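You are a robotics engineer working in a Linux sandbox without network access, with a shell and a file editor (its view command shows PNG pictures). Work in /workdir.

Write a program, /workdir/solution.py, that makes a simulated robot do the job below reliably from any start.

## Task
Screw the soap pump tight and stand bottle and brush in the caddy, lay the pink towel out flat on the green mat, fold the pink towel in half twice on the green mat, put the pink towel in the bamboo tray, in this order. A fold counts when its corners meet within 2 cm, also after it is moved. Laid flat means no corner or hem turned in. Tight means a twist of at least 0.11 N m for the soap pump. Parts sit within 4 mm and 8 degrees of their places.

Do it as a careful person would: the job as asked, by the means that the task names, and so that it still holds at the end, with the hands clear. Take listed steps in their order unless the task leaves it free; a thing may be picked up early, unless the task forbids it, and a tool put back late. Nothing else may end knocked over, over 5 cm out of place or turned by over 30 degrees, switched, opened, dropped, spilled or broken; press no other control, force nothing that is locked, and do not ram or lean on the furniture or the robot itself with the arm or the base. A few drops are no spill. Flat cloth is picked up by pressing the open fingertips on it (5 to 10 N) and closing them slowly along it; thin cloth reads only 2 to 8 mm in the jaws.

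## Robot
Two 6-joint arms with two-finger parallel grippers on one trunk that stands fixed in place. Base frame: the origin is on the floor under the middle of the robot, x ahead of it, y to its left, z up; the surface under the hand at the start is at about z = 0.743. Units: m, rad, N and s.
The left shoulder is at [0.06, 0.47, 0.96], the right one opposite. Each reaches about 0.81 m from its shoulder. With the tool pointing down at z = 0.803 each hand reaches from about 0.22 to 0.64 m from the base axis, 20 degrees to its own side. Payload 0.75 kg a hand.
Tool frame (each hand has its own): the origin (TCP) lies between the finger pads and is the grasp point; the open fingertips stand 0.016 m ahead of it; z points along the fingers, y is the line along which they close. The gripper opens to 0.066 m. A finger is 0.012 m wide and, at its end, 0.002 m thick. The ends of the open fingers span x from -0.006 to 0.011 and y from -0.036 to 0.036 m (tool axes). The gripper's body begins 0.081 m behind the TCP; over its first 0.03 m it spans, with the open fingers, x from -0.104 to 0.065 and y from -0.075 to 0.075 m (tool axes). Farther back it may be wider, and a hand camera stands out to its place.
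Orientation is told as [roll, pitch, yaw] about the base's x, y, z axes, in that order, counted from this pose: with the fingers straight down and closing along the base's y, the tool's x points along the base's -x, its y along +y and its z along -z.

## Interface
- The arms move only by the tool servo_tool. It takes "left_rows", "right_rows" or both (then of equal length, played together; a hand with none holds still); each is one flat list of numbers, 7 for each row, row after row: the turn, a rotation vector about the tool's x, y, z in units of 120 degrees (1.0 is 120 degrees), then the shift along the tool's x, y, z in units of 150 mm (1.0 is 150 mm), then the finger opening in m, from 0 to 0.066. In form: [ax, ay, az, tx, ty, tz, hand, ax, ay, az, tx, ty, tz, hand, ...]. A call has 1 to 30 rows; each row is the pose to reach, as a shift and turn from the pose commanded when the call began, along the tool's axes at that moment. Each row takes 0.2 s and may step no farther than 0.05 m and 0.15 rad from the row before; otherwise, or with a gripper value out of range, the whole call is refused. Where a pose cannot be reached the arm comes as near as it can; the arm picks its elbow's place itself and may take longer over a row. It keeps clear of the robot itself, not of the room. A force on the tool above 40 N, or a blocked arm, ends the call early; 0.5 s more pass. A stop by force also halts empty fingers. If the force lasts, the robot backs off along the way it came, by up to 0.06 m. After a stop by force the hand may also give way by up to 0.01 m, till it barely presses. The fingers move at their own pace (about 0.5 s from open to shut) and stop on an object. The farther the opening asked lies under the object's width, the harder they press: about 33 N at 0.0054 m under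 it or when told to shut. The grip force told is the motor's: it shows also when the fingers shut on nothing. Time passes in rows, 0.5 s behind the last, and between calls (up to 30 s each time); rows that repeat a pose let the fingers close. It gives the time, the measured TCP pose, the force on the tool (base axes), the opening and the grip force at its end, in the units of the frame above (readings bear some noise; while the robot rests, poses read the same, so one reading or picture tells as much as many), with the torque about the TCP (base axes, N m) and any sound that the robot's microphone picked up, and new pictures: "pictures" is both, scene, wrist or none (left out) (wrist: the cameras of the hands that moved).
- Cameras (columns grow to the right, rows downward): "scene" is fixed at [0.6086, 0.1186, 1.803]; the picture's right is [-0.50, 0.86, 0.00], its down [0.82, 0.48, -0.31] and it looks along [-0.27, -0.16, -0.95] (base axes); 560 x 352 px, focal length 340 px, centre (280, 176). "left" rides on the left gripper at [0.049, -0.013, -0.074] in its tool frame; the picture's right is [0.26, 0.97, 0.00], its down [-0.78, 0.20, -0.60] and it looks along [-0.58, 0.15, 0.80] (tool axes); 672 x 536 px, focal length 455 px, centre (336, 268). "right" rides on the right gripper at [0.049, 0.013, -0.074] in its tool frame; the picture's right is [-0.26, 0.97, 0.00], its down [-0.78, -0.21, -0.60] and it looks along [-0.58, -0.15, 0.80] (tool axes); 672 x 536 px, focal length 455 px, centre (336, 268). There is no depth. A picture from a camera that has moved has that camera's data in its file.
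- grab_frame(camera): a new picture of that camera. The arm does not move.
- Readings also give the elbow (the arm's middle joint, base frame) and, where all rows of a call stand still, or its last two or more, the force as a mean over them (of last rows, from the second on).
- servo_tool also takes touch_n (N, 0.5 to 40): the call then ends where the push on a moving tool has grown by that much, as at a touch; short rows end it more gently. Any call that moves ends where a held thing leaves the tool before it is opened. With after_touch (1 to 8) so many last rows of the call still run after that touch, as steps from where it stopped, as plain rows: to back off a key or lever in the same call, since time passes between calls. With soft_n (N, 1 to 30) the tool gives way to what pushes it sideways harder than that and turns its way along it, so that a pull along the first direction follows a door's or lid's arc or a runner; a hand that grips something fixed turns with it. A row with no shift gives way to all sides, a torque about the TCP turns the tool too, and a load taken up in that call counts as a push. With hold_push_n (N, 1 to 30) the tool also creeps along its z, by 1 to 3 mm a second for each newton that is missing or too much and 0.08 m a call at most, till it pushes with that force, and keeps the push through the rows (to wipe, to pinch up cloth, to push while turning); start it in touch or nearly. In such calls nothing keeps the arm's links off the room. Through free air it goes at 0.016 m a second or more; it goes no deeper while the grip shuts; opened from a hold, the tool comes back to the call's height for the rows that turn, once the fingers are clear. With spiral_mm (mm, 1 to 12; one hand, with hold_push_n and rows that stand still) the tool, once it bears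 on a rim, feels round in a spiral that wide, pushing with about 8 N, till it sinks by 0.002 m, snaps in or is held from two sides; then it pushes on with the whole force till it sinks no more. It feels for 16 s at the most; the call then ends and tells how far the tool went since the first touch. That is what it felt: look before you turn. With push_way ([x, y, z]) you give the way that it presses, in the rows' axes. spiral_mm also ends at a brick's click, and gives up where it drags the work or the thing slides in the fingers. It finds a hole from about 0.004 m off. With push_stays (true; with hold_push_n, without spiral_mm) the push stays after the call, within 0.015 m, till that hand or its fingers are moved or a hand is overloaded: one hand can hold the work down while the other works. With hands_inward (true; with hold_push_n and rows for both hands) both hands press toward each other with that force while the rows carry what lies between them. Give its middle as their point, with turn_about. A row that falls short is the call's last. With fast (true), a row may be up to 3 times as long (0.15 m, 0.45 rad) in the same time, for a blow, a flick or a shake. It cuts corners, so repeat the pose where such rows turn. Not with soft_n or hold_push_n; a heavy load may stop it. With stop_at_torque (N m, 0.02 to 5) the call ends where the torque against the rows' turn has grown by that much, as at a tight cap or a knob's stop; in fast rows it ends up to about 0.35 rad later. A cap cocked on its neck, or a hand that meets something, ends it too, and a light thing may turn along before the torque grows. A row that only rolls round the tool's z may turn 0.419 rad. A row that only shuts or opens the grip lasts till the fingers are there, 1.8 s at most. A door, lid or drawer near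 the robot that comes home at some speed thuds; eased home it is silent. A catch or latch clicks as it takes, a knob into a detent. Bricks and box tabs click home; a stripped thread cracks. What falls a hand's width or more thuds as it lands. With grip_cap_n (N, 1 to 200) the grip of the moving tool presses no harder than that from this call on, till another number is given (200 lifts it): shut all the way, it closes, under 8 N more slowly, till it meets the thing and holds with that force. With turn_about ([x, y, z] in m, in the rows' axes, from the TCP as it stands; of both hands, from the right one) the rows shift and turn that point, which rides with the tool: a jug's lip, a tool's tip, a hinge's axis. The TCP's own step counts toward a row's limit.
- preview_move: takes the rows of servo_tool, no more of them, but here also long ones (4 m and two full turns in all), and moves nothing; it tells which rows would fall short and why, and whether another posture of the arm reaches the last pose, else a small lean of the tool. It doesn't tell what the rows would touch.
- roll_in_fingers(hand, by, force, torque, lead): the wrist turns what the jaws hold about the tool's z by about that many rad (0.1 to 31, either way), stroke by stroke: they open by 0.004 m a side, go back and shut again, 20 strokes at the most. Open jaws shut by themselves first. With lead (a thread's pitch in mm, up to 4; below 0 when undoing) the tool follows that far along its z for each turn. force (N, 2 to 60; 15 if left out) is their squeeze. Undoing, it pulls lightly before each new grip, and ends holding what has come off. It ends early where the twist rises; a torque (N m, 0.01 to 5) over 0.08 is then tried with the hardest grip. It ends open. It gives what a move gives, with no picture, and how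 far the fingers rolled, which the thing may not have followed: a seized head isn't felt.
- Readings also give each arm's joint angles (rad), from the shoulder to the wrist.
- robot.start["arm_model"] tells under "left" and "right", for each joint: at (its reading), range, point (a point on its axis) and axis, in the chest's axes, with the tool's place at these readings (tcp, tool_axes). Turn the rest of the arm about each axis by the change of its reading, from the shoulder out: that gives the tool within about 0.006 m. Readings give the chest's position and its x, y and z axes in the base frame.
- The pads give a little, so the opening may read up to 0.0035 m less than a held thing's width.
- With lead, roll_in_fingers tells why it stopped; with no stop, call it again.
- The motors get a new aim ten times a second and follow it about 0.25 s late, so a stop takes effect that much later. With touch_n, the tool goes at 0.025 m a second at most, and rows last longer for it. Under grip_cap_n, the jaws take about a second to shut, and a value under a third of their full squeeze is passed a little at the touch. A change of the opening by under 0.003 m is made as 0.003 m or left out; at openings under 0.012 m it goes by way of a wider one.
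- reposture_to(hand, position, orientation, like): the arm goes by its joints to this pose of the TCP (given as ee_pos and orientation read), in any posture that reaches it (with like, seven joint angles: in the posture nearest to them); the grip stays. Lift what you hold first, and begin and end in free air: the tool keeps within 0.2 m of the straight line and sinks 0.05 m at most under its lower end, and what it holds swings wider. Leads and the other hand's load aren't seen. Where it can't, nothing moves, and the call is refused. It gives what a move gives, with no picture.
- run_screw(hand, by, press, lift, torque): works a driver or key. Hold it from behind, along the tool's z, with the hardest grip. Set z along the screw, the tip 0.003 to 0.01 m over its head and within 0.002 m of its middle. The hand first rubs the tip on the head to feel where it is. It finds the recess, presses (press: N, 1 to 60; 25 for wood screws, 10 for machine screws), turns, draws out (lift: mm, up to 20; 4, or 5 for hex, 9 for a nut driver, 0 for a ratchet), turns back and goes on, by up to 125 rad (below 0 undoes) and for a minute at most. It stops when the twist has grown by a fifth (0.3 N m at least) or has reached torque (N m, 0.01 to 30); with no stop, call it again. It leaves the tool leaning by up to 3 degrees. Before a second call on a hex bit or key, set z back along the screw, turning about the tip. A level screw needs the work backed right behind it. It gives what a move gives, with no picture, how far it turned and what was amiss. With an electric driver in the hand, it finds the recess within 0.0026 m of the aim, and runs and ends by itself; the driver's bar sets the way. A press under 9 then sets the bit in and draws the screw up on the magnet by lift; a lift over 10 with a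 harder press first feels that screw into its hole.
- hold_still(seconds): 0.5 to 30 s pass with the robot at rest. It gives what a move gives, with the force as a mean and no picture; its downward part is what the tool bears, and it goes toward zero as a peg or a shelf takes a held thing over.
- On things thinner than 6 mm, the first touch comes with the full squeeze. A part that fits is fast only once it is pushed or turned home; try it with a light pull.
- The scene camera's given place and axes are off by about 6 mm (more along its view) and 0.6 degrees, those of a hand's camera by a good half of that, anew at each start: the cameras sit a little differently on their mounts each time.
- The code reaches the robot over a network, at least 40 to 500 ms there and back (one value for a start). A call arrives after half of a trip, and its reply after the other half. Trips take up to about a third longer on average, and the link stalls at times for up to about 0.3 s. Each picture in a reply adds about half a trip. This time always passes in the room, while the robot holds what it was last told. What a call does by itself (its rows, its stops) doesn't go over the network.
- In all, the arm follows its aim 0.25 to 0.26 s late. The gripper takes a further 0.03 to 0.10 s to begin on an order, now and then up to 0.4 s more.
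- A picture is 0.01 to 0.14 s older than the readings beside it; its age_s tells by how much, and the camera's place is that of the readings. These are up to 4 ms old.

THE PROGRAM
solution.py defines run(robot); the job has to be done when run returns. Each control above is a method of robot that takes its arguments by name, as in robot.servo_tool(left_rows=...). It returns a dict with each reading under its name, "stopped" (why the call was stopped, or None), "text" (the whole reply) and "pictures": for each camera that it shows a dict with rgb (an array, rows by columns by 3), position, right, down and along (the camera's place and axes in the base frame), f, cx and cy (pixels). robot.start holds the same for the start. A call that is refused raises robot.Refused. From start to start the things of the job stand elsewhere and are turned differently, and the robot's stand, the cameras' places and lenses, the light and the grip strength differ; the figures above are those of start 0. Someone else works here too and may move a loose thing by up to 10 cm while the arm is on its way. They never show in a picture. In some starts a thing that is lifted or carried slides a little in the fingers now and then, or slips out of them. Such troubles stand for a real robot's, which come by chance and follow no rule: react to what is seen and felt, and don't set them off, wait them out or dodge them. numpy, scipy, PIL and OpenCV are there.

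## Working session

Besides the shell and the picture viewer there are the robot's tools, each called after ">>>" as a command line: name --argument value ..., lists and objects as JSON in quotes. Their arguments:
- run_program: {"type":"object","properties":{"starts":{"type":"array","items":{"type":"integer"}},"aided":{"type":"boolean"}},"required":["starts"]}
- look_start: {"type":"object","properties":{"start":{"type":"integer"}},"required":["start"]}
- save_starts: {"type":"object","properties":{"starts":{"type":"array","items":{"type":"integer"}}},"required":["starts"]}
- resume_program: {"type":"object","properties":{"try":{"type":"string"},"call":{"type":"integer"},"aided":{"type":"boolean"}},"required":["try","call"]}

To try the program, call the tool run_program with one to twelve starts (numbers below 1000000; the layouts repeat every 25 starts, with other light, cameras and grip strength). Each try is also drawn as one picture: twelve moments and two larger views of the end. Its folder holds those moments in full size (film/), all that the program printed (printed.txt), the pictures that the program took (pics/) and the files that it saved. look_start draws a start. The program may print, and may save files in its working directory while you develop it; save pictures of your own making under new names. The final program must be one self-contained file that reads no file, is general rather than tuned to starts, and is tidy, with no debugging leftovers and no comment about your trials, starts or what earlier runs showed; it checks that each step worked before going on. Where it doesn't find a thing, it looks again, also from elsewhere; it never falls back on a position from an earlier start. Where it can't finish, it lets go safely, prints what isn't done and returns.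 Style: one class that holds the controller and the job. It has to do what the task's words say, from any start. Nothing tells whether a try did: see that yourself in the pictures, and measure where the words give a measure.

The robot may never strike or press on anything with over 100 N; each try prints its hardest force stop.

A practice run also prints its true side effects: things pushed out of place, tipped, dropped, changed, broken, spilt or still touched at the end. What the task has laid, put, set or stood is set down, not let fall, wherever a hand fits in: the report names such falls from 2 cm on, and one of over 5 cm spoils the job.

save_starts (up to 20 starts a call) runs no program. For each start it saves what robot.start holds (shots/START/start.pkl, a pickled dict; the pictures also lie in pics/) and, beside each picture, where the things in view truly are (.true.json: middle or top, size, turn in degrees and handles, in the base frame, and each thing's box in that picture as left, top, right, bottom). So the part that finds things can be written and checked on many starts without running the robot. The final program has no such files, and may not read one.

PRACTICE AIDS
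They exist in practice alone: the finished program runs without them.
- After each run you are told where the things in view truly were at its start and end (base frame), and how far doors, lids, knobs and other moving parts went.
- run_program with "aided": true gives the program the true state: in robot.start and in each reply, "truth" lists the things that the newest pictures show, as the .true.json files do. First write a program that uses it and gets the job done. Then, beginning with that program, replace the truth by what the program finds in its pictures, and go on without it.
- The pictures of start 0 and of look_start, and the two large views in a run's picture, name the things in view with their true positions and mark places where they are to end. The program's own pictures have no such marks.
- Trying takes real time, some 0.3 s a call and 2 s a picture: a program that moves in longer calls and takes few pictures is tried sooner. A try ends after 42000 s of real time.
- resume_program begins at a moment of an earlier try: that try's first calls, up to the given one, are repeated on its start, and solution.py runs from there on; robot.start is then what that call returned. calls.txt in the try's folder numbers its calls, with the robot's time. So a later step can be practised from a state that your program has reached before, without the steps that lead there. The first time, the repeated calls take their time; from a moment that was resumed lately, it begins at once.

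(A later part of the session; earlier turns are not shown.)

```bash
cd /workdir/dev; cat src/j_motion.py
```

```text
class Job:
    """The controller of both arms, and the steps of the job."""

    def __init__(self, robot):
        self.robot = robot
        self.reading = robot.start
        self.arm = {hand: self.describe_arm(hand) for hand in HANDS}
        self.white = {}
        self.scene_error = np.zeros(6)
        self.mat = None
        self.things = {}
        self.held = None
        self.cargo = None
        self.laid_by = -1
        self.steps_done = 0

    def describe_arm(self, hand):
        start, side = self.robot.start, SIDE[hand]
        links = arm_links(start["arm_model"][hand], np.array(start["chest position"]))
        joints = np.delete(start[hand + "_joint angles"], 2)
        right, along = unit(np.array([0.2558 * side, 0.9667, 0])), unit(np.array([-0.577, 0.1526 * side, 0.8024]))
        picture = start["pictures"][hand]
        camera = SimpleNamespace(position=np.array([0.0485, -0.013 * side, -0.074]),
                                 axes=np.c_[right, np.cross(along, right), along], f=picture["f"],
                                 centre=np.array([picture["cx"], picture["cy"]]) - 0.5)
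        return SimpleNamespace(links=links, camera=camera, offset=np.zeros(6), goal=joints, command=joints,
                               way=np.zeros(6), bias=np.zeros((2, 6)), sure=False, opening=start[hand + "_grip_width"])

    # ------------------------------------------------------------ where the arms are

    def read_joints(self, hand):
        """Joint angles as the motors tell them, refined by the more finely resolved pose reading."""
        rough = np.delete(self.reading[hand + "_joint angles"], 2)
        axes = Rotation.from_euler("xyz", self.reading[hand + "_orientation"]).as_matrix() @ DOWNWARD
        fine = inverse(self.arm[hand].links, np.array(self.reading[hand + "_ee_pos"]), axes, rough, -0.1)
        return fine if fine is not None and np.abs(fine - rough).max() < 0.006 else rough

    def joints(self, hand):
        return self.read_joints(hand) + self.arm[hand].offset

    def pose(self, hand):
        return forward(self.arm[hand].links, self.joints(hand))

    def goal(self, hand):
        return forward(self.arm[hand].links, self.arm[hand].goal)

    def width(self, hand):
        return self.reading[hand + "_grip_width"]

    def solve(self, hand, position, axes, near=None, margin=0.11):
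        arm = self.arm[hand]
        return inverse(arm.links, position, axes, arm.goal if near is None else near, margin)

    def outward(self, hand, point):
        return heading(point - self.arm[hand].links.shoulder)

    def within_reach(self, hand, position, axes):
        links = self.arm[hand].links
        slack = links.upper + links.fore - norm(position - links.hand * axes[:, 2] - links.shoulder)
        return slack > 0.015 and self.solve(hand, position, axes) is not None

    # ------------------------------------------------------------ moving

    def line(self, hand, position, axes=None, step=0.035, start=None):
        """Joint angles along a straight line to a pose."""
        joints = self.arm[hand].goal if start is None else start
        origin, first = forward(self.arm[hand].links, joints)
        swing = np.zeros(3) if axes is None else turn_of(axes @ first.T)
        count = 1 + int(max(norm(position - origin) / step, norm(swing) / (3.5 * step)))
        path = []
        for share in np.arange(1, count + 1) / count:
            joints = self.solve(hand, origin + share * (position - origin), turn(share * swing) @ first, joints, 0.06)
            if joints is None:
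                raise RuntimeError(f"the {hand} hand cannot reach {np.round(position, 3)}")
            path.append(joints)
        return path

    def arc(self, hand, joints, step=0.04, start=None):
        """Joint angles along a straight line in joint space."""
        first = self.arm[hand].goal if start is None else start
        poses = [forward(self.arm[hand].links, first + share * (joints - first)) for share in np.linspace(0, 1, 9)]
        pace = max(max(norm(b[0] - a[0]) / step, norm(turn_of(b[1] @ a[1].T)) / (3.4 * step))
                   for a, b in zip(poses, poses[1:]))
        count = 1 + int(max(8 * pace, np.abs(joints - first).max() / 0.25))
        return list(first + np.arange(1, count + 1)[:, None] / count * (joints - first))

    def commands(self, hand, path):
        """The joint commands that make the sagging, sticking joints follow a path."""
        arm = self.arm[hand]
        previous, way, result = self.joints(hand), arm.way, []
        for joints in path:
            way = np.clip(way + (joints - previous) / 0.004, -1, 1)
            sag, band = sag_and_friction(arm.links, joints)
            bias = arm.bias[0] * (1 - way) / 2 + arm.bias[1] * (1 + way) / 2
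            result.append(np.clip(joints - arm.offset - sag + way * band - bias,
                                  arm.links.limits[:, 0] + 0.01, arm.links.limits[:, 1] - 0.01))
            previous = joints
        arm.way = way
        return result

    def follow(self, paths, openings=None, free=True, **options):
        """Plays joint paths of one or both hands together. Returns why the robot stopped, if it did."""
        count = max(len(path) for path in paths.values())
        tracks = {}
        for hand, path in paths.items():
            arm = self.arm[hand]
            path = list(path) + [path[-1]] * (count - len(path))
            wanted = np.broadcast_to((openings or {}).get(hand, arm.opening), count)
            tracks[hand] = np.c_[[arm.command] + self.commands(hand, path), np.r_[wanted[0], wanted]]
            arm.goal, arm.opening = path[-1], float(wanted[-1])
        stopped = self.play(tracks, **options)
        for hand in paths:
            arm = self.arm[hand]
            if stopped or "hold_push_n" in options or "soft_n" in options:
                arm.goal = self.joints(hand)
            elif free:
                error = np.clip(self.joints(hand) - arm.goal, -0.03, 0.03) * (np.abs(arm.way) == 1)
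                arm.bias = np.clip(arm.bias + error * np.where([arm.way < 0, arm.way > 0], 1.0, 0.4), -0.05, 0.05)
        return stopped

    def play(self, tracks, turn_limit=0.145, **options):
        """Sends tracks of joint commands and openings, split into steps and calls that the robot accepts."""
        pieces = 1
        for hand, track in tracks.items():
            poses = [forward(self.arm[hand].links, row[:6]) for row in track]
            pieces = np.maximum(pieces, [1 + int(max(norm(b[0] - a[0]) / 0.048, norm(turn_of(b[1] @ a[1].T)) / turn_limit))
                                         for a, b in zip(poses, poses[1:])])
        times = np.concatenate([k + np.arange(1, n + 1) / n for k, n in enumerate(pieces)])
        for first in range(0, len(times), 30):
            sent, rows = {}, {}
            for hand, track in tracks.items():
                arm = self.arm[hand]
                sent[hand] = np.array([np.interp(times[first:first + 30], np.arange(len(track)), column)
                                       for column in track.T]).T
                origin, frame = forward(arm.links, arm.command)
                rows[hand + "_rows"] = []
                for row in sent[hand]:
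                    position, axes = forward(arm.links, row[:6])
                    rows[hand + "_rows"] += np.r_[turn_of(frame.T @ axes) / np.radians(120),
                                                  (position - origin) @ frame / 0.15, np.clip(row[6], 0, OPEN)].tolist()
            self.reading = self.robot.servo_tool(**rows, **options)
            stopped = self.reading["stopped"] or ("out of reach" if "out of reach" in self.reading["text"] else None)
            for hand in tracks:
                self.track_command(hand, sent[hand][:, :6], stopped, options)
            if stopped:
                return stopped
        return None

    def track_command(self, hand, sent, stopped, options):
        """Works out what the arm is now commanded to, also where a call ended early or gave way."""
        arm = self.arm[hand]
        yielded = "hold_push_n" in options or "soft_n" in options
        if not stopped and not yielded:
            arm.command = sent[-1]
            return
        joints = self.read_joints(hand)
        neutral = joints - sag_and_friction(arm.links, joints)[0]
        command = sent[-1]
        if stopped:
            track = np.vstack([arm.command, sent])
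            dense = np.vstack([np.linspace(a, b, 20) for a, b in zip(track, track[1:])])
            command = dense[np.argmin(norm((dense - neutral) * [1, 1, 1, 0.3, 0.3, 0.3]))]
        if yielded:
            position, axes = forward(arm.links, neutral)
            position = position + axes[:, 2] * (0.009 + options.get("hold_push_n", 0) / 1400)
            estimate = inverse(arm.links, position, forward(arm.links, command)[1], command, -0.1)
            command = neutral if estimate is None else estimate
        arm.command, arm.way, arm.bias, arm.sure = command, np.zeros(6), arm.bias - arm.bias.mean(0), False

    def resync(self, hand):
        """In free air, makes the arm's command exactly what the controller takes it to be."""
        arm = self.arm[hand]
        position, axes = forward(arm.links, arm.command)
        try:
            self.reading = self.robot.reposture_to(
                hand=hand, position=position.tolist(), like=np.insert(arm.command, 2, 0).tolist(),
                orientation=Rotation.from_matrix(axes @ DOWNWARD).as_euler("xyz").tolist())
        except self.robot.Refused:
            return
        arm.bias, arm.sure = arm.bias - arm.bias.mean(0), True

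    def move(self, hand, position, axes=None, opening=None, step=0.035, **options):
        return self.follow({hand: self.line(hand, position, axes, step)},
                           None if opening is None else {hand: opening}, **options)

    def swing(self, hand, position, axes, opening=None):
        """Goes to a pose through free air by the shortest way of the joints."""
        joints = self.solve(hand, position, axes)
        if joints is None:
            raise RuntimeError(f"the {hand} hand cannot reach {np.round(position, 3)}")
        for _ in range(2):
            stopped = self.follow({hand: self.arc(hand, joints)}, None if opening is None else {hand: opening})
            if self.arm[hand].sure:
                break
            self.resync(hand)
        return stopped

    def travel(self, hand, position, axes, opening=None):
        """Goes to a pose over the top of whatever stands on the table."""
        here, frame = self.goal(hand)
        if norm((position - here)[:2]) < 0.03 and norm(turn_of(axes @ frame.T)) < 0.3 and self.arm[hand].sure:
            return self.move(hand, position, axes, opening)
        if here[2] < SAFE_Z - 0.01:
            self.move(hand, self.pulled_in(hand, at_height(here, SAFE_Z), frame), step=0.045)
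        self.swing(hand, self.pulled_in(hand, at_height(position, max(position[2], SAFE_Z)), axes), axes, opening)
        if position[2] < SAFE_Z:
            self.move(hand, position)

    def pulled_in(self, hand, position, axes):
        """A position, brought nearer to the shoulder if it is out of reach."""
        for pull in np.arange(0, 0.15, 0.005):
            nearer = position - pull * level(self.outward(hand, position))
            if self.within_reach(hand, nearer, axes):
                return nearer
        return position

    def settle(self, hand, sideways=0.001, upright=0.003, tries=6):
        """Nudges the command until the tool really stands at its goal."""
        for _ in range(tries):
            error = self.pose(hand)[0] - self.goal(hand)[0]
            if norm(error[:2]) < sideways and abs(error[2]) < upright:
                return
            self.follow({hand: [self.arm[hand].goal]})

    def set_fingers(self, hand, opening, rows=3, **options):
        """Moves the fingers and leaves the arm's command as it is."""
        arm = self.arm[hand]
        arm.opening = opening
        self.play({hand: np.tile(np.r_[arm.command, opening], (rows + 1, 1))}, **options)
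        if "hold_push_n" in options:
            arm.goal = self.joints(hand)
        return self.width(hand)

    def roll(self, hand, angle, pace=0.38, **options):
        """Turns only the last joint, clockwise as the hand sees it. Returns the angle turned, and any stop."""
        arm = self.arm[hand]
        sense, before = arm.links.sense[5], self.read_joints(hand)[5]
        track = np.tile(np.r_[arm.command, arm.opening], (2 + int(abs(angle) / pace), 1))
        track[:, 5] += np.linspace(0, angle * sense, len(track))
        stopped = self.play({hand: track}, 0.41, **options)
        arm.goal = np.r_[arm.goal[:5], self.joints(hand)[5]]
        return (self.read_joints(hand)[5] - before) * sense, stopped

    def roll_room(self, hand):
        """How far the last joint can still be turned back (negative) and on."""
        arm = self.arm[hand]
        return np.sort((arm.links.limits[5] + [0.12, -0.12] - arm.command[5]) * arm.links.sense[5])

    def park(self, *hands):
        for _ in range(2):
            if not self.follow({hand: self.arc(hand, PARK_POSTURE) for hand in hands}):
                return
            for hand in hands:
                self.resync(hand)

    # ------------------------------------------------------------ cameras

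    def hand_view(self, hand, joints):
        camera = self.arm[hand].camera
        position, axes = forward(self.arm[hand].links, joints)
        return SimpleNamespace(position=position + axes @ camera.position, axes=axes @ camera.axes,
                               f=camera.f, centre=camera.centre, name=hand)

    def look(self, name):
        """A new picture with its camera's corrected place."""
        reply = self.robot.grab_frame(camera=name)
        self.reading = {**self.reading, **reply}
        picture = reply["pictures"][name]
        if name == "scene":
            view = SimpleNamespace(position=np.array(picture["position"]), f=picture["f"], name=name,
                                   axes=np.c_[picture["right"], picture["down"], picture["along"]],
                                   centre=np.array([picture["cx"], picture["cy"]]) - 0.5)
            view = shifted(view, self.scene_error)
        else:
            view = self.hand_view(name, self.joints(name))
            view.opening, view.mount = self.width(name), self.arm[name].camera
        view.rgb, view.white = picture["rgb"], self.white.get(name)
        return view

    def calibrate(self):
        """Finds the mat, the cameras' true places and the joints' zero errors from the mat's edges."""
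        for hand in HANDS:
            self.resync(hand)
        self.follow({hand: self.line(hand, at_height(self.goal(hand)[0], 1.05)) for hand in HANDS},
                    dict.fromkeys(HANDS, OPEN))
        shots = {hand: [] for hand in HANDS}
        for posture in SURVEY_POSTURES:
            self.follow({hand: self.arc(hand, posture) + [posture] for hand in HANDS})
            for hand in HANDS:
                rgb = self.look(hand).rgb
                shots[hand].append((self.read_joints(hand), rgb, *mat_border(rgb, 5)))
        self.park(*HANDS)
        scene = self.look("scene")
        border, table = mat_border(scene.rgb, 3)
        if len(border) < 30:
            raise RuntimeError("the green mat is not in view")
        self.white["scene"] = np.median(table, 0)
        for hand in HANDS:
            table = np.vstack([shot[3] for shot in shots[hand]])
            self.white[hand] = np.median(table, 0)
            mean = np.mean([shot[1][..., 1] for shot in shots[hand]], 0, dtype=np.float32)
            self.arm[hand].camera = fit_mount(self.arm[hand].camera, cv2.GaussianBlur(mean, (0, 0), 1))
        self.fit_arms(shots, scene, border)

    def fit_arms(self, shots, scene, border):
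        flat = on_plane(scene, border, MAT_Z)[:, :2]
        middle, size, angle = cv2.minAreaRect(flat.astype(np.float32))
        first = np.r_[middle, wrap(np.radians(angle) + (size[0] > size[1]) * np.pi / 2, np.pi)]
        cameras = {hand: self.arm[hand].camera for hand in HANDS}
        spread = np.r_[[0.05] * 3, [0.008] * 3, [0.01] * 3,
                       ([0.02, 0.008, 0.008, 0.03, 0.03, 0.04] + [0.0003] * 3 + [0.002] * 3) * 2]

        def misfit(x):
            mat = first + x[:3]
            parts = [x / spread * 3, border_misfit(shifted(scene, x[3:9]), border, mat)]
            for hand, own in zip(HANDS, x[9:].reshape(2, 12)):
                self.arm[hand].camera = shifted(cameras[hand], own[6:])
                parts += [border_misfit(self.hand_view(hand, joints + own[:6]), pixels[::2], mat)
                          for joints, _, pixels, _ in shots[hand]]
            return np.concatenate(parts)

        def robust(x, scale):
            values = misfit(x)
            seen = values[len(x):]
            return np.r_[values[:len(x)], np.sign(seen) * scale * np.sqrt(np.log1p((seen / scale) ** 2))]

        x = np.zeros(len(spread))
        for scale in (20, 5, 1.5):
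            x = least_squares(robust, x, args=(scale,), x_scale=spread, max_nfev=12).x
        if np.median(np.abs(misfit(x))) > 1.5:
            raise RuntimeError("the cameras do not agree on where the mat is")
        self.mat, self.scene_error = first + x[:3], x[3:9]
        for hand, own in zip(HANDS, x[9:].reshape(2, 12)):
            self.arm[hand].offset = own[:6]
            self.arm[hand].goal = self.arm[hand].goal + own[:6]
```

```bash
cd /workdir/dev; cat src/m_things.py
```

```text
    # ------------------------------------------------------------ finding the small things

    def drawn(self, view, *shapes):
        """The part of a picture that these things cover, with a margin."""
        parts = [placed(self.things[shape.name], part) for shape in shapes if shape.name in self.things
                 for part in shape.parts + shape.bulk]
        return cv2.dilate(silhouette(view, parts).view(np.uint8), np.ones((7, 7), np.uint8)) > 0

    def notice(self, view, shape, track=False):
        """Notes where a thing rests, if a picture shows it. Tracking, its last pose is tried first."""
        last, pose, quality = self.things.get(shape.name), None, 0
        hidden = self.drawn(view, *[CADDY] * (shape is PUMP))
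        if track:
            pose, quality = fit_outline(view, shape, last, CLOSE_BY, hidden)
            pose = at_height(pose[0], last[0][2]), pose[1]
        if quality < 0.75:
            pose = find(view, shape, self.mat, hidden)
            if pose is not None and shape in (PUMP, DISPENSER) and pose[1][2, 2] > 0.9 and view.name != "scene":
                pose = pose[0], facing_nozzle(view, pose[0] + (shape is DISPENSER) * SCREWED)
        if pose is not None:
            self.things[shape.name] = pose
        self.seen(shape, pose, quality)
        return pose is not None

    def middle(self, shape):
        return placed(self.things[shape.name], shape.middle)

    def upright(self, shape):
        return self.things[shape.name][1][2, 2] > 0.9

    def locate(self, shape):
        """Looks for a thing where it was last, then with the scene camera, then all over the table."""
        def close_look(spot):
            distance = norm((spot - self.arm["left"].links.shoulder)[:2])
            return self.notice(self.watch("left", spot, 0.3, np.clip(2 * distance - 0.45, 0, 0.4)), shape, shape is FILLED)

        if shape.name in self.things and close_look(self.middle(shape)):
            return
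        self.park("left")
        if self.notice(self.look("scene"), shape) and close_look(self.middle(shape)):
            return
        for x, y in ((0.3, 0.4), (0.47, 0.4), (0.64, 0.4), (0.64, 0.22), (0.47, 0.22), (0.3, 0.22), (0.3, 0.03), (0.47, 0.03)):
            if close_look(np.array([x, y, TABLE_Z + 0.03])) and close_look(self.middle(shape)):
                return
        raise RuntimeError(f"the {shape.name} was not found")

    # ------------------------------------------------------------ taking, carrying and setting down

    def columns(self, but):
        """Upright cylinders (x, y, top, radius) that hold the small things, except one."""
        return np.array([[*placed(pose, np.array(middle)) + radius * UP, radius] for name, pose in self.things.items()
                         if SHAPES[name] is not but for middle, radius in SHAPES[name].columns]).reshape(-1, 4)

    def has_room(self, position, axes, opening, shape, margin, hand="left"):
        """Whether a hand can come to a pose from above without touching anything but a thing."""
        if not all(self.within_reach(hand, position + rise * UP, axes) for rise in (0, 0.035)):
            return False
        points, columns = placed((position, axes), gripper_points(opening)), self.columns(shape)
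        beside = norm(points[:, None, :2] - columns[:, :2]) - columns[:, 3]
        platform = np.maximum(points[:, 0] - PLATFORM_X, points[:, 2] - PLATFORM_Z)
        own_base = norm((points - self.arm[hand].links.shoulder)[:, :2]) - BASE_RADIUS
        return (np.all(np.maximum(beside, 2 * (points[:, 2:] - columns[:, 2])) > margin)
                and min(platform.min(), own_base.min()) > margin
                and points[:, 2].min() > ground_height(self.mat, position) + 0.001)

    def upright_grips(self, shape, feet, grip, opening):
        """Tool poses with one common lean that hold a round thing standing at each of several places."""
        for margin in (0.014, 0.007, 0.0):
            for lean in np.radians(sorted(range(-32, 53, 4), key=lambda lean: abs(lean - 1))):
                poses = []
                for foot in feet:
                    frames = (tool_axes(self.outward("left", foot) + spin, lean)
                              for spin in np.radians(sorted(range(-135, 136, 15), key=abs)))
                    options = ((foot + grip[0] * UP - axes @ [PAD_X, 0, grip[1]], axes) for axes in frames)
                    poses.append(next((pose for pose in options if self.has_room(*pose, opening, shape, margin)), None))
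                if all(poses):
                    return poses
        raise RuntimeError(f"there is no room to hold the {shape.name}")

    def collar_grip(self, shape, pose, height):
        """A tool pose over the pump's collar, with the nozzle between the fingers."""
        out = self.outward("left", pose[0])
        for lean in np.radians(np.arange(0, 30, 4)):
            for flip in (0, np.pi):
                axes = tool_axes(out + flip + wrap(heading(pose[1][:, 0]) - out, np.pi), lean, out)
                if self.upright(shape) and self.has_room(pose[0] + height * UP, axes, 0.055, shape, 0.002):
                    return pose[0] + height * UP, axes
        raise RuntimeError(f"there is no room to hold the {shape.name}")

    def take(self, shape, plan, opening, force, hover):
        """Grips a thing with the left hand as a plan for its pose says, following it if it is moved meanwhile."""
        for _ in range(5):
            first = self.things[shape.name]
            spot, frame = plan(first)
            self.travel("left", self.pulled_in("left", spot - hover * frame[:, 2] + 0.012 * frame[:, 0], frame), frame, opening)
            for _ in range(2):
                if not self.notice(self.look("left"), shape, track=True):
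                    self.locate(shape)
                    break
                if not alike(first, self.things[shape.name], 0.007, 0.25):
                    break
                swing = about_z(heading((self.things[shape.name][1] @ first[1].T)[:, 0]))
                position, axes = self.middle(shape) + swing @ (spot - placed(first, shape.middle)), swing @ frame
                self.move("left", position - 0.8 * hover * axes[:, 2], axes)
            else:
                return self.close_on(shape, position, axes, force)
        raise RuntimeError(f"the {shape.name} could not be approached")

    def close_on(self, shape, position, axes, force):
        """The last stretch of a grip, corrected by a look between the fingers."""
        expected = self.things[shape.name]
        stopped = self.move("left", position, axes, step=0.012)
        pose, quality = fit_outline(self.look("left"), shape, expected, CLOSE_BY, reach=0.005)
        self.seen(shape, pose, quality)
        if stopped or quality < 0.4:
            raise RuntimeError(f"the {shape.name} is not between the fingers")
        shift = placed(pose, shape.middle) - placed(expected, shape.middle)
        self.move("left", position + np.clip(shift, [-0.01, -0.01, 0], 0.01))
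        self.settle("left", 0.0012, 0.002, 4)
        origin, frame = in_frame(self.pose("left"), pose)
        width = self.set_fingers("left", 0.0, 7, grip_cap_n=force)
        self.say("grip", shape.name, mm(width), mm(origin))
        if abs(width - shape.width) > 0.005:
            raise RuntimeError(f"the {shape.name} could not be gripped")
        self.held = origin - np.array([0, origin[1] - frame[1, 2] * (origin @ frame[:, 2]), 0]), frame
        self.cargo, self.things[shape.name] = shape, pose

    def foot(self):
        return placed(self.pose("left"), self.held[0])

    def check_hold(self):
        shape = self.cargo
        self.things[shape.name] = compose(self.pose("left"), self.held)
        if self.width("left") < shape.width - 0.008:
            self.cargo = None
            raise RuntimeError(f"the {shape.name} slipped from the fingers")

    def turned_like(self, axes):
        """The left tool's axes, turned about the vertical to face the way these do."""
        first = self.goal("left")[1]
        return about_z(heading((axes @ first.T)[:, 0])) @ first

    def carry(self, position, axes):
        """Carries the held thing to above a tool pose, by the way on which it can stay lowest."""
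        shape, (start, first) = self.cargo, self.goal("left")
        columns, swing = self.columns(shape), heading((axes @ first.T)[:, 0])
        spin = self.spin("left") + swing - wrap(self.outward("left", position) - self.outward("left", start))
        swing += wrap(spin) - spin
        body = placed(compose((start, first), self.held), np.vstack(shape.parts + shape.bulk))
        under, radius = start[2] - body[:, 2].min(), norm((body - self.foot())[:, :2]).max()
        shares = np.linspace(0, 1, 2 + int(max(norm(position - start) / 0.022, abs(swing) / 0.12)))
        frames = [about_z(share * swing) @ first for share in shares]
        aside = np.cross(unit(at_height(position - start, 0)), UP)
        options = []
        for bow in np.linspace(-0.16, 0.16, 9):
            points = start + shares[:, None] * (position - start) + bow * np.sin(np.pi * shares)[:, None] * aside
            feet = points + [frame @ self.held[0] for frame in frames]
            near = norm(feet[:, None, :2] - columns[:, :2]) < columns[:, 3] + radius + 0.02
            floor = np.where(near, columns[:, 2], MAT_Z).max(1, initial=MAT_Z) + 0.015 + under
            floor[-1] = max(floor[-1], position[2])
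            points[:, 2] = (floor - 0.02 * np.maximum(np.abs(np.subtract.outer(*[np.arange(len(floor))] * 2)) - 1, 0)).max(1)
            fine = all(self.has_room(point, frame, shape.width, shape, 0.004) for point, frame in zip(points[1:-1], frames[1:-1]))
            options.append((points[:, 2].mean() + 0.05 * abs(bow) + (not fine), points))
        cost, points = min(options, key=lambda option: option[0])
        if cost > 1.5:
            points = options[4][1]
            points[:, 2] = np.maximum(points[:, 2], columns[:, 2].max() + 0.015 + under)
        path = []
        for point, frame in zip(points, frames):
            path += self.line("left", self.pulled_in("left", point, frame), frame, 0.033, path[-1] if path else None)
        stopped = self.follow({"left": path})
        self.check_hold()
        if stopped:
            raise RuntimeError(f"the way of the {shape.name} was blocked")

    def put_down(self, foot, axes=None):
        """Carries the held thing's foot to a spot of the mat and sets it down there."""
        here, first = self.goal("left")
        if axes is None:
            swing = self.outward("left", foot) - self.outward("left", here) - self.spin("left")
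            frames = [about_z(swing + extra) @ first for extra in np.radians(sorted(range(-135, 136, 15), key=abs))]
            axes = next((frame for frame in frames
                         if self.has_room(foot - frame @ self.held[0], frame, OPEN, self.cargo, 0.005)), frames[0])
        self.carry(foot - axes @ self.held[0], axes)
        self.set_down(foot - axes @ self.held[0])

    def set_down(self, position):
        """Lowers what the left hand holds until it rests, and lets go."""
        shape = self.cargo
        self.move("left", position + 0.008 * UP, step=0.01)
        self.settle("left", 0.003, 0.002, 2)
        self.check_hold()
        self.move("left", position - 0.001 * UP, step=0.003, free=False)
        self.things[shape.name] = compose((position, self.goal("left")[1]), self.held)
        self.let_go()

    def let_go(self):
        """Opens the left hand and draws it back from what stands between its fingers."""
        self.cargo = None
        self.set_fingers("left", min(OPEN, max(self.arm["left"].opening, self.width("left") + 0.022)), 4)
        here, axes = self.goal("left")
        if here[2] < SAFE_Z:
            self.move("left", self.pulled_in("left", here - 0.07 * axes[:, 2], axes), step=0.02)

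    def recover(self):
        """After a step has failed: sets down what is held, and gets both hands clear."""
        if self.cargo:
            lying = not self.upright(self.cargo)
            spot = LYING_SPOT + 0.02 * UP if lying else BOTTLE_SPOT if self.cargo in (BOTTLE, DISPENSER) else STANDING_SPOT
            self.resync("left")
            try:
                self.put_down(spot)
            except RuntimeError:
                pass
        self.let_go()
        if self.goal("right")[0][2] < SAFE_Z:
            self.release_bottle()

    # ------------------------------------------------------------ fitting one thing into another

    def sight(self, base, mouth):
        """Measures the held thing and another in one picture. Returns the offset from its foot to a spot of the other."""
        shape, view = self.cargo, self.look("left")
        self.check_hold()
        pose, quality = fit_outline(view, shape, self.things[shape.name], IN_HAND, reach=0.005)
        self.seen(shape, pose, quality, self.things[shape.name])
        if quality > 0.6:
            self.things[shape.name], self.held = pose, in_frame(self.pose("left"), pose)
        hidden = self.drawn(view, *(other for other in SHAPES.values() if other not in (base, CADDY)))
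        pose, quality = fit_outline(view, base, self.things[base.name], CLOSE_BY * [1, 1, 0.5, 1, 1, 0.3], hidden)
        self.seen(base, pose, quality, self.things[base.name])
        if quality > 0.3:
            self.things[base.name] = pose
        elif base is FILLED:
            quality = fit_outline(view, DISPENSER, self.in_hole(DISPENSER, base), CLOSE_BY / 2, self.drawn(view, shape), 0.004)[1] / 2
        return placed(self.things[base.name], mouth) - self.foot(), quality

    def press_down(self, distance):
        """Lowers the left hand in short steps straight over its spot, until it has gone so far or bears on something."""
        spot = self.goal("left")[0]
        aim = spot.copy()
        for height in np.arange(0.004, distance + 0.008, 0.004):
            aim[2] = spot[2] - height
            stopped = self.move("left", aim, step=0.0021, free=False)
            drift = self.pose("left")[0] - at_height(spot, aim[2])
            if stopped or drift[2] > 0.006:
                return
            aim -= np.clip(0.5 * drift, -0.0008, 0.0008)

    def seat(self, base, mouth, axes, depth, play, aside=0.0):
        """Brings the held thing's foot over an opening of another thing and lowers it in by a depth."""
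        def aim(offset):
            frame = self.goal("left")[1]
            frame = turn(turn_between((frame @ self.held[1])[:, 2], UP)) @ frame
            return placed(self.things[base.name], mouth) + offset - frame @ self.held[0], frame

        axes = self.turned_like(axes)
        self.carry(placed(self.things[base.name], mouth) + 0.025 * UP + aside * axes[:, 0] - axes @ self.held[0], axes)
        self.set_fingers("left", 0.0, 4)
        if self.sight(base, mouth)[1] < 0.3:
            raise RuntimeError(f"the {base.name} is not where it was")
        for nudge in ([0, 0, 0], [0, 0, 0], [1, 0, 0], [-1, 0, 0], [0, 1, 0], [0, -1, 0]):
            self.move("left", *aim(0.014 * UP), step=0.02)
            self.sight(base, mouth)
            self.move("left", *aim(0.005 * UP + play * axes @ nudge), step=0.005)
            self.settle("left", 0.0006, 0.003, 6)
            self.say("settled", mm(self.pose("left")[0] - self.goal("left")[0])); self.truth_line(self.cargo, base)
            self.press_down(depth + 0.005)
            sunk = self.sight(base, mouth)[0]
            self.say("sunk", mm(sunk)); self.truth_line(self.cargo, base)
            if sunk[2] > 0.3 * depth:
                return
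        raise RuntimeError(f"the {self.cargo.name} does not go into its place")

    # ------------------------------------------------------------ the pump, the bottle and the brush

    def fetch_bottle(self):
        """Stands the bottle on the mat, where both hands reach it."""
        def grips(pose):
            return self.upright_grips(BOTTLE, [pose[0], BOTTLE_SPOT], (0.06, 0.0), OPEN)

        self.take(BOTTLE, lambda pose: grips(pose)[0], OPEN, 25, 0.085)
        self.put_down(BOTTLE_SPOT)

    def lay_pump(self):
        """Lays the pump on the mat with its head pointing away from the left shoulder."""
        def plan(pose):
            collar, along = placed(pose, 0.011 * UP), heading(pose[1][:, 2])
            out = self.outward("left", collar)
            for margin in (0.008, 0.0):
                for off, lean in sorted(((off, lean) for off in (0, -15, 15, -30, 30, -75, 75) for lean in range(0, 45, 4)),
                                        key=lambda option: 1.5 * abs(option[0]) + option[1]):
                    axes = tool_axes(along + np.radians(off), np.radians(lean), out)
                    for rise in (0.0, 0.003, 0.006):
                        position = collar + rise * UP - axes @ [PAD_X, 0, 0.007]
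                        if self.has_room(position, axes, 0.048, PUMP, margin):
                            return position, axes
            raise RuntimeError("there is no room to hold the soap pump")

        self.take(PUMP, plan, 0.048, 15, 0.06)
        swing = about_z(self.outward("left", LYING_SPOT) - heading(self.things[PUMP.name][1][:, 2]))
        self.put_down(LYING_SPOT + 0.0195 * UP, swing @ self.goal("left")[1])

    def stand_pump(self):
        """Takes the lying pump with the hand leaning back, and swings it upright."""
        pose = self.things[PUMP.name]
        axes = tool_axes(heading(pose[1][:, 2]), np.radians(-38))
        position = placed(pose, 0.0125 * UP) - axes @ [PAD_X, 0, 0.008]
        self.travel("left", position - 0.04 * axes[:, 2], axes, 0.05)
        self.close_on(PUMP, position, axes, 10)
        frame = tool_axes(self.outward("left", STANDING_SPOT), np.radians(50))
        rim = placed(self.held, lathed((15.7, 0)))
        end = at_height(STANDING_SPOT - frame @ self.held[0], MAT_Z - (rim @ frame.T)[:, 2].min())
        path = self.line("left", position + 0.03 * UP)
        self.follow({"left": path + self.line("left", end + 0.025 * UP, frame, start=path[-1])})
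        self.set_down(end)

    def hold_bottle(self, shape):
        """The right hand grips the bottle from the side."""
        pose = self.things[shape.name]
        axes = tool_axes(self.outward("right", pose[0]) + 0.35, np.radians(85))
        grip = 0.066 * UP - axes @ [PAD_X, 0, 0.004]
        self.travel("right", pose[0] + grip - 0.08 * axes[:, 2] + 0.005 * UP, axes, OPEN)
        for back in (0.04, 0.0):
            pose, quality = fit_outline(self.look("right"), shape, pose, CLOSE_BY * [1, 1, 1.5, 3, 3, 1], reach=0.012)
            self.seen(shape, pose, quality, self.things[shape.name])
            if quality < 0.35:
                raise RuntimeError("the soap bottle is not where it was")
            self.move("right", pose[0] + grip - back * axes[:, 2], step=0.012)
        self.settle("right", tries=3)
        if abs(self.set_fingers("right", 0.0, 7, grip_cap_n=25) - BOTTLE.width) > 0.005:
            raise RuntimeError("the soap bottle could not be held")

    def release_bottle(self):
        self.set_fingers("right", OPEN)
        here, axes = self.goal("right")
        self.move("right", here - 0.08 * axes[:, 2], step=0.02)
        self.move("right", at_height(self.goal("right")[0], SAFE_Z))
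        self.park("right")

    def put_on_pump(self):
        """Brings the bottle and the pump to the mat, and seats the pump on the bottle's neck."""
        self.locate(BOTTLE)
        if norm((self.things[BOTTLE.name][0] - BOTTLE_SPOT)[:2]) > 0.02:
            self.fetch_bottle()
        for _ in range(4):
            self.locate(PUMP)
            pose = self.things[PUMP.name]
            if self.upright(PUMP):
                break
            aside = wrap(heading(pose[1][:, 2]) - self.outward("left", LYING_SPOT))
            if abs(aside) < 0.3 and norm((pose[0] - LYING_SPOT)[:2]) < 0.025:
                self.stand_pump()
            else:
                self.lay_pump()
        self.take(PUMP, lambda pose: self.collar_grip(PUMP, pose, COLLAR_GRIP), 0.055, 30, 0.065)
        self.hold_bottle(BOTTLE)
        self.seat(BOTTLE, NECK, tool_axes(self.outward("left", BOTTLE_SPOT) + 0.5), 0.0065, 0.0012)
        del self.things[PUMP.name]
        self.things[DISPENSER.name] = self.things.pop(BOTTLE.name)

    def take_dispenser(self):
        self.take(DISPENSER, lambda pose: self.collar_grip(DISPENSER, pose, SCREWED[2] + COLLAR_GRIP), 0.055, 30, 0.06)

    def regrip_collar(self, spot, back):
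        """Opens the left hand, turns it back by an angle, and takes the collar anew with the fingers upright."""
        position = at_height(spot, self.pose("left")[0][2])
        self.set_fingers("left", OPEN)
        self.move("left", position, self.unleaned("left"))
        self.roll("left", -back)
        if not self.arm["left"].sure:
            self.resync("left")
        self.move("left", position, self.unleaned("left"))
        self.settle("left", 0.0012, 0.002, 3)
        if abs(self.set_fingers("left", 0.0, 6, grip_cap_n=30) - PUMP.width) > 0.005:
            raise RuntimeError("the soap pump could not be gripped")
        self.move("left", position - 0.003 * UP, free=False)

    def tighten(self, spot):
        """Screws the seated pump tight. The hand goes back by half turns, which keep the nozzle between its fingers."""
        if norm(self.goal("left")[1][:2, 2]) > 0.05:
            self.regrip_collar(spot, 0.0)
        stops = 0
        for _ in range(16):
            turned, stopped = self.roll("left", self.roll_room("left")[1], 0.2, stop_at_torque=0.2)
            self.say("stroke %.2f" % turned, mm(self.pose("left")[0]), mm(self.width("left")), (stopped or "")[:90]); self.truth_line(PUMP, BOTTLE)
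            if self.width("left") < PUMP.width - 0.005:
                raise RuntimeError("the soap pump slipped from the fingers")
            stops = stops + 1 if stopped and turned < 0.6 else int(bool(stopped))
            if stops == 2:
                return
            if not stopped or self.roll_room("left")[1] < 1.0:
                self.regrip_collar(spot, np.pi)
        raise RuntimeError("the soap pump does not get tight")

    def screw_on_pump(self):
        if DISPENSER.name in self.things:
            self.locate(DISPENSER)
            self.take_dispenser()
            self.cargo = None
            self.hold_bottle(DISPENSER)
        else:
            self.put_on_pump()
            self.cargo = None
        self.state("on")
        self.tighten(self.foot())
        self.let_go()
        self.release_bottle()

    def in_hole(self, shape, caddy):
        return placed(self.things[caddy.name], HOLES[shape.name] - 0.026 * UP), np.eye(3)

    def stand_in_caddy(self, shape, caddy):
        def grips(pose):
            return self.upright_grips(shape, [pose[0], self.in_hole(shape, caddy)[0] + 0.002 * UP], (0.055, 0.006), 0.05)

        self.locate(caddy)
        self.locate(shape)
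        if shape is BRUSH:
            self.take(shape, lambda pose: grips(pose)[0], 0.05, 25, 0.06)
            axes = grips(self.things[shape.name])[1][1]
        else:
            self.take_dispenser()
            out = self.outward("left", self.in_hole(shape, caddy)[0])
            axes = tool_axes(out + wrap(heading(self.things[caddy.name][1][:, 1]) - out, np.pi))
        self.seat(caddy, HOLES[shape.name], axes, 0.026, 0.003, 0.03)
        self.let_go()
        place = self.in_hole(shape, caddy)
        pose, quality = fit_outline(self.look("left"), shape, place, CLOSE_BY)
        self.seen(shape, pose, quality, place)
        if quality < 0.5 or norm(pose[0] - place[0]) > 0.012:
            raise RuntimeError(f"the {shape.name} does not stand in the caddy")

    def fill_caddy(self):
        scene = self.look("scene")
        for shape in (CADDY, BOTTLE, BRUSH, PUMP):
            self.notice(scene, shape)
        self.persist(self.recover, self.screw_on_pump)
        self.steps_done = 1
        self.state("tight")
        self.persist(self.recover, self.stand_in_caddy, DISPENSER, CADDY)
        self.steps_done = 2
        del self.things[DISPENSER.name]
        self.things[FILLED.name] = self.things.pop(CADDY.name)
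        self.persist(self.recover, self.stand_in_caddy, BRUSH, FILLED)
        self.rise("left")
```

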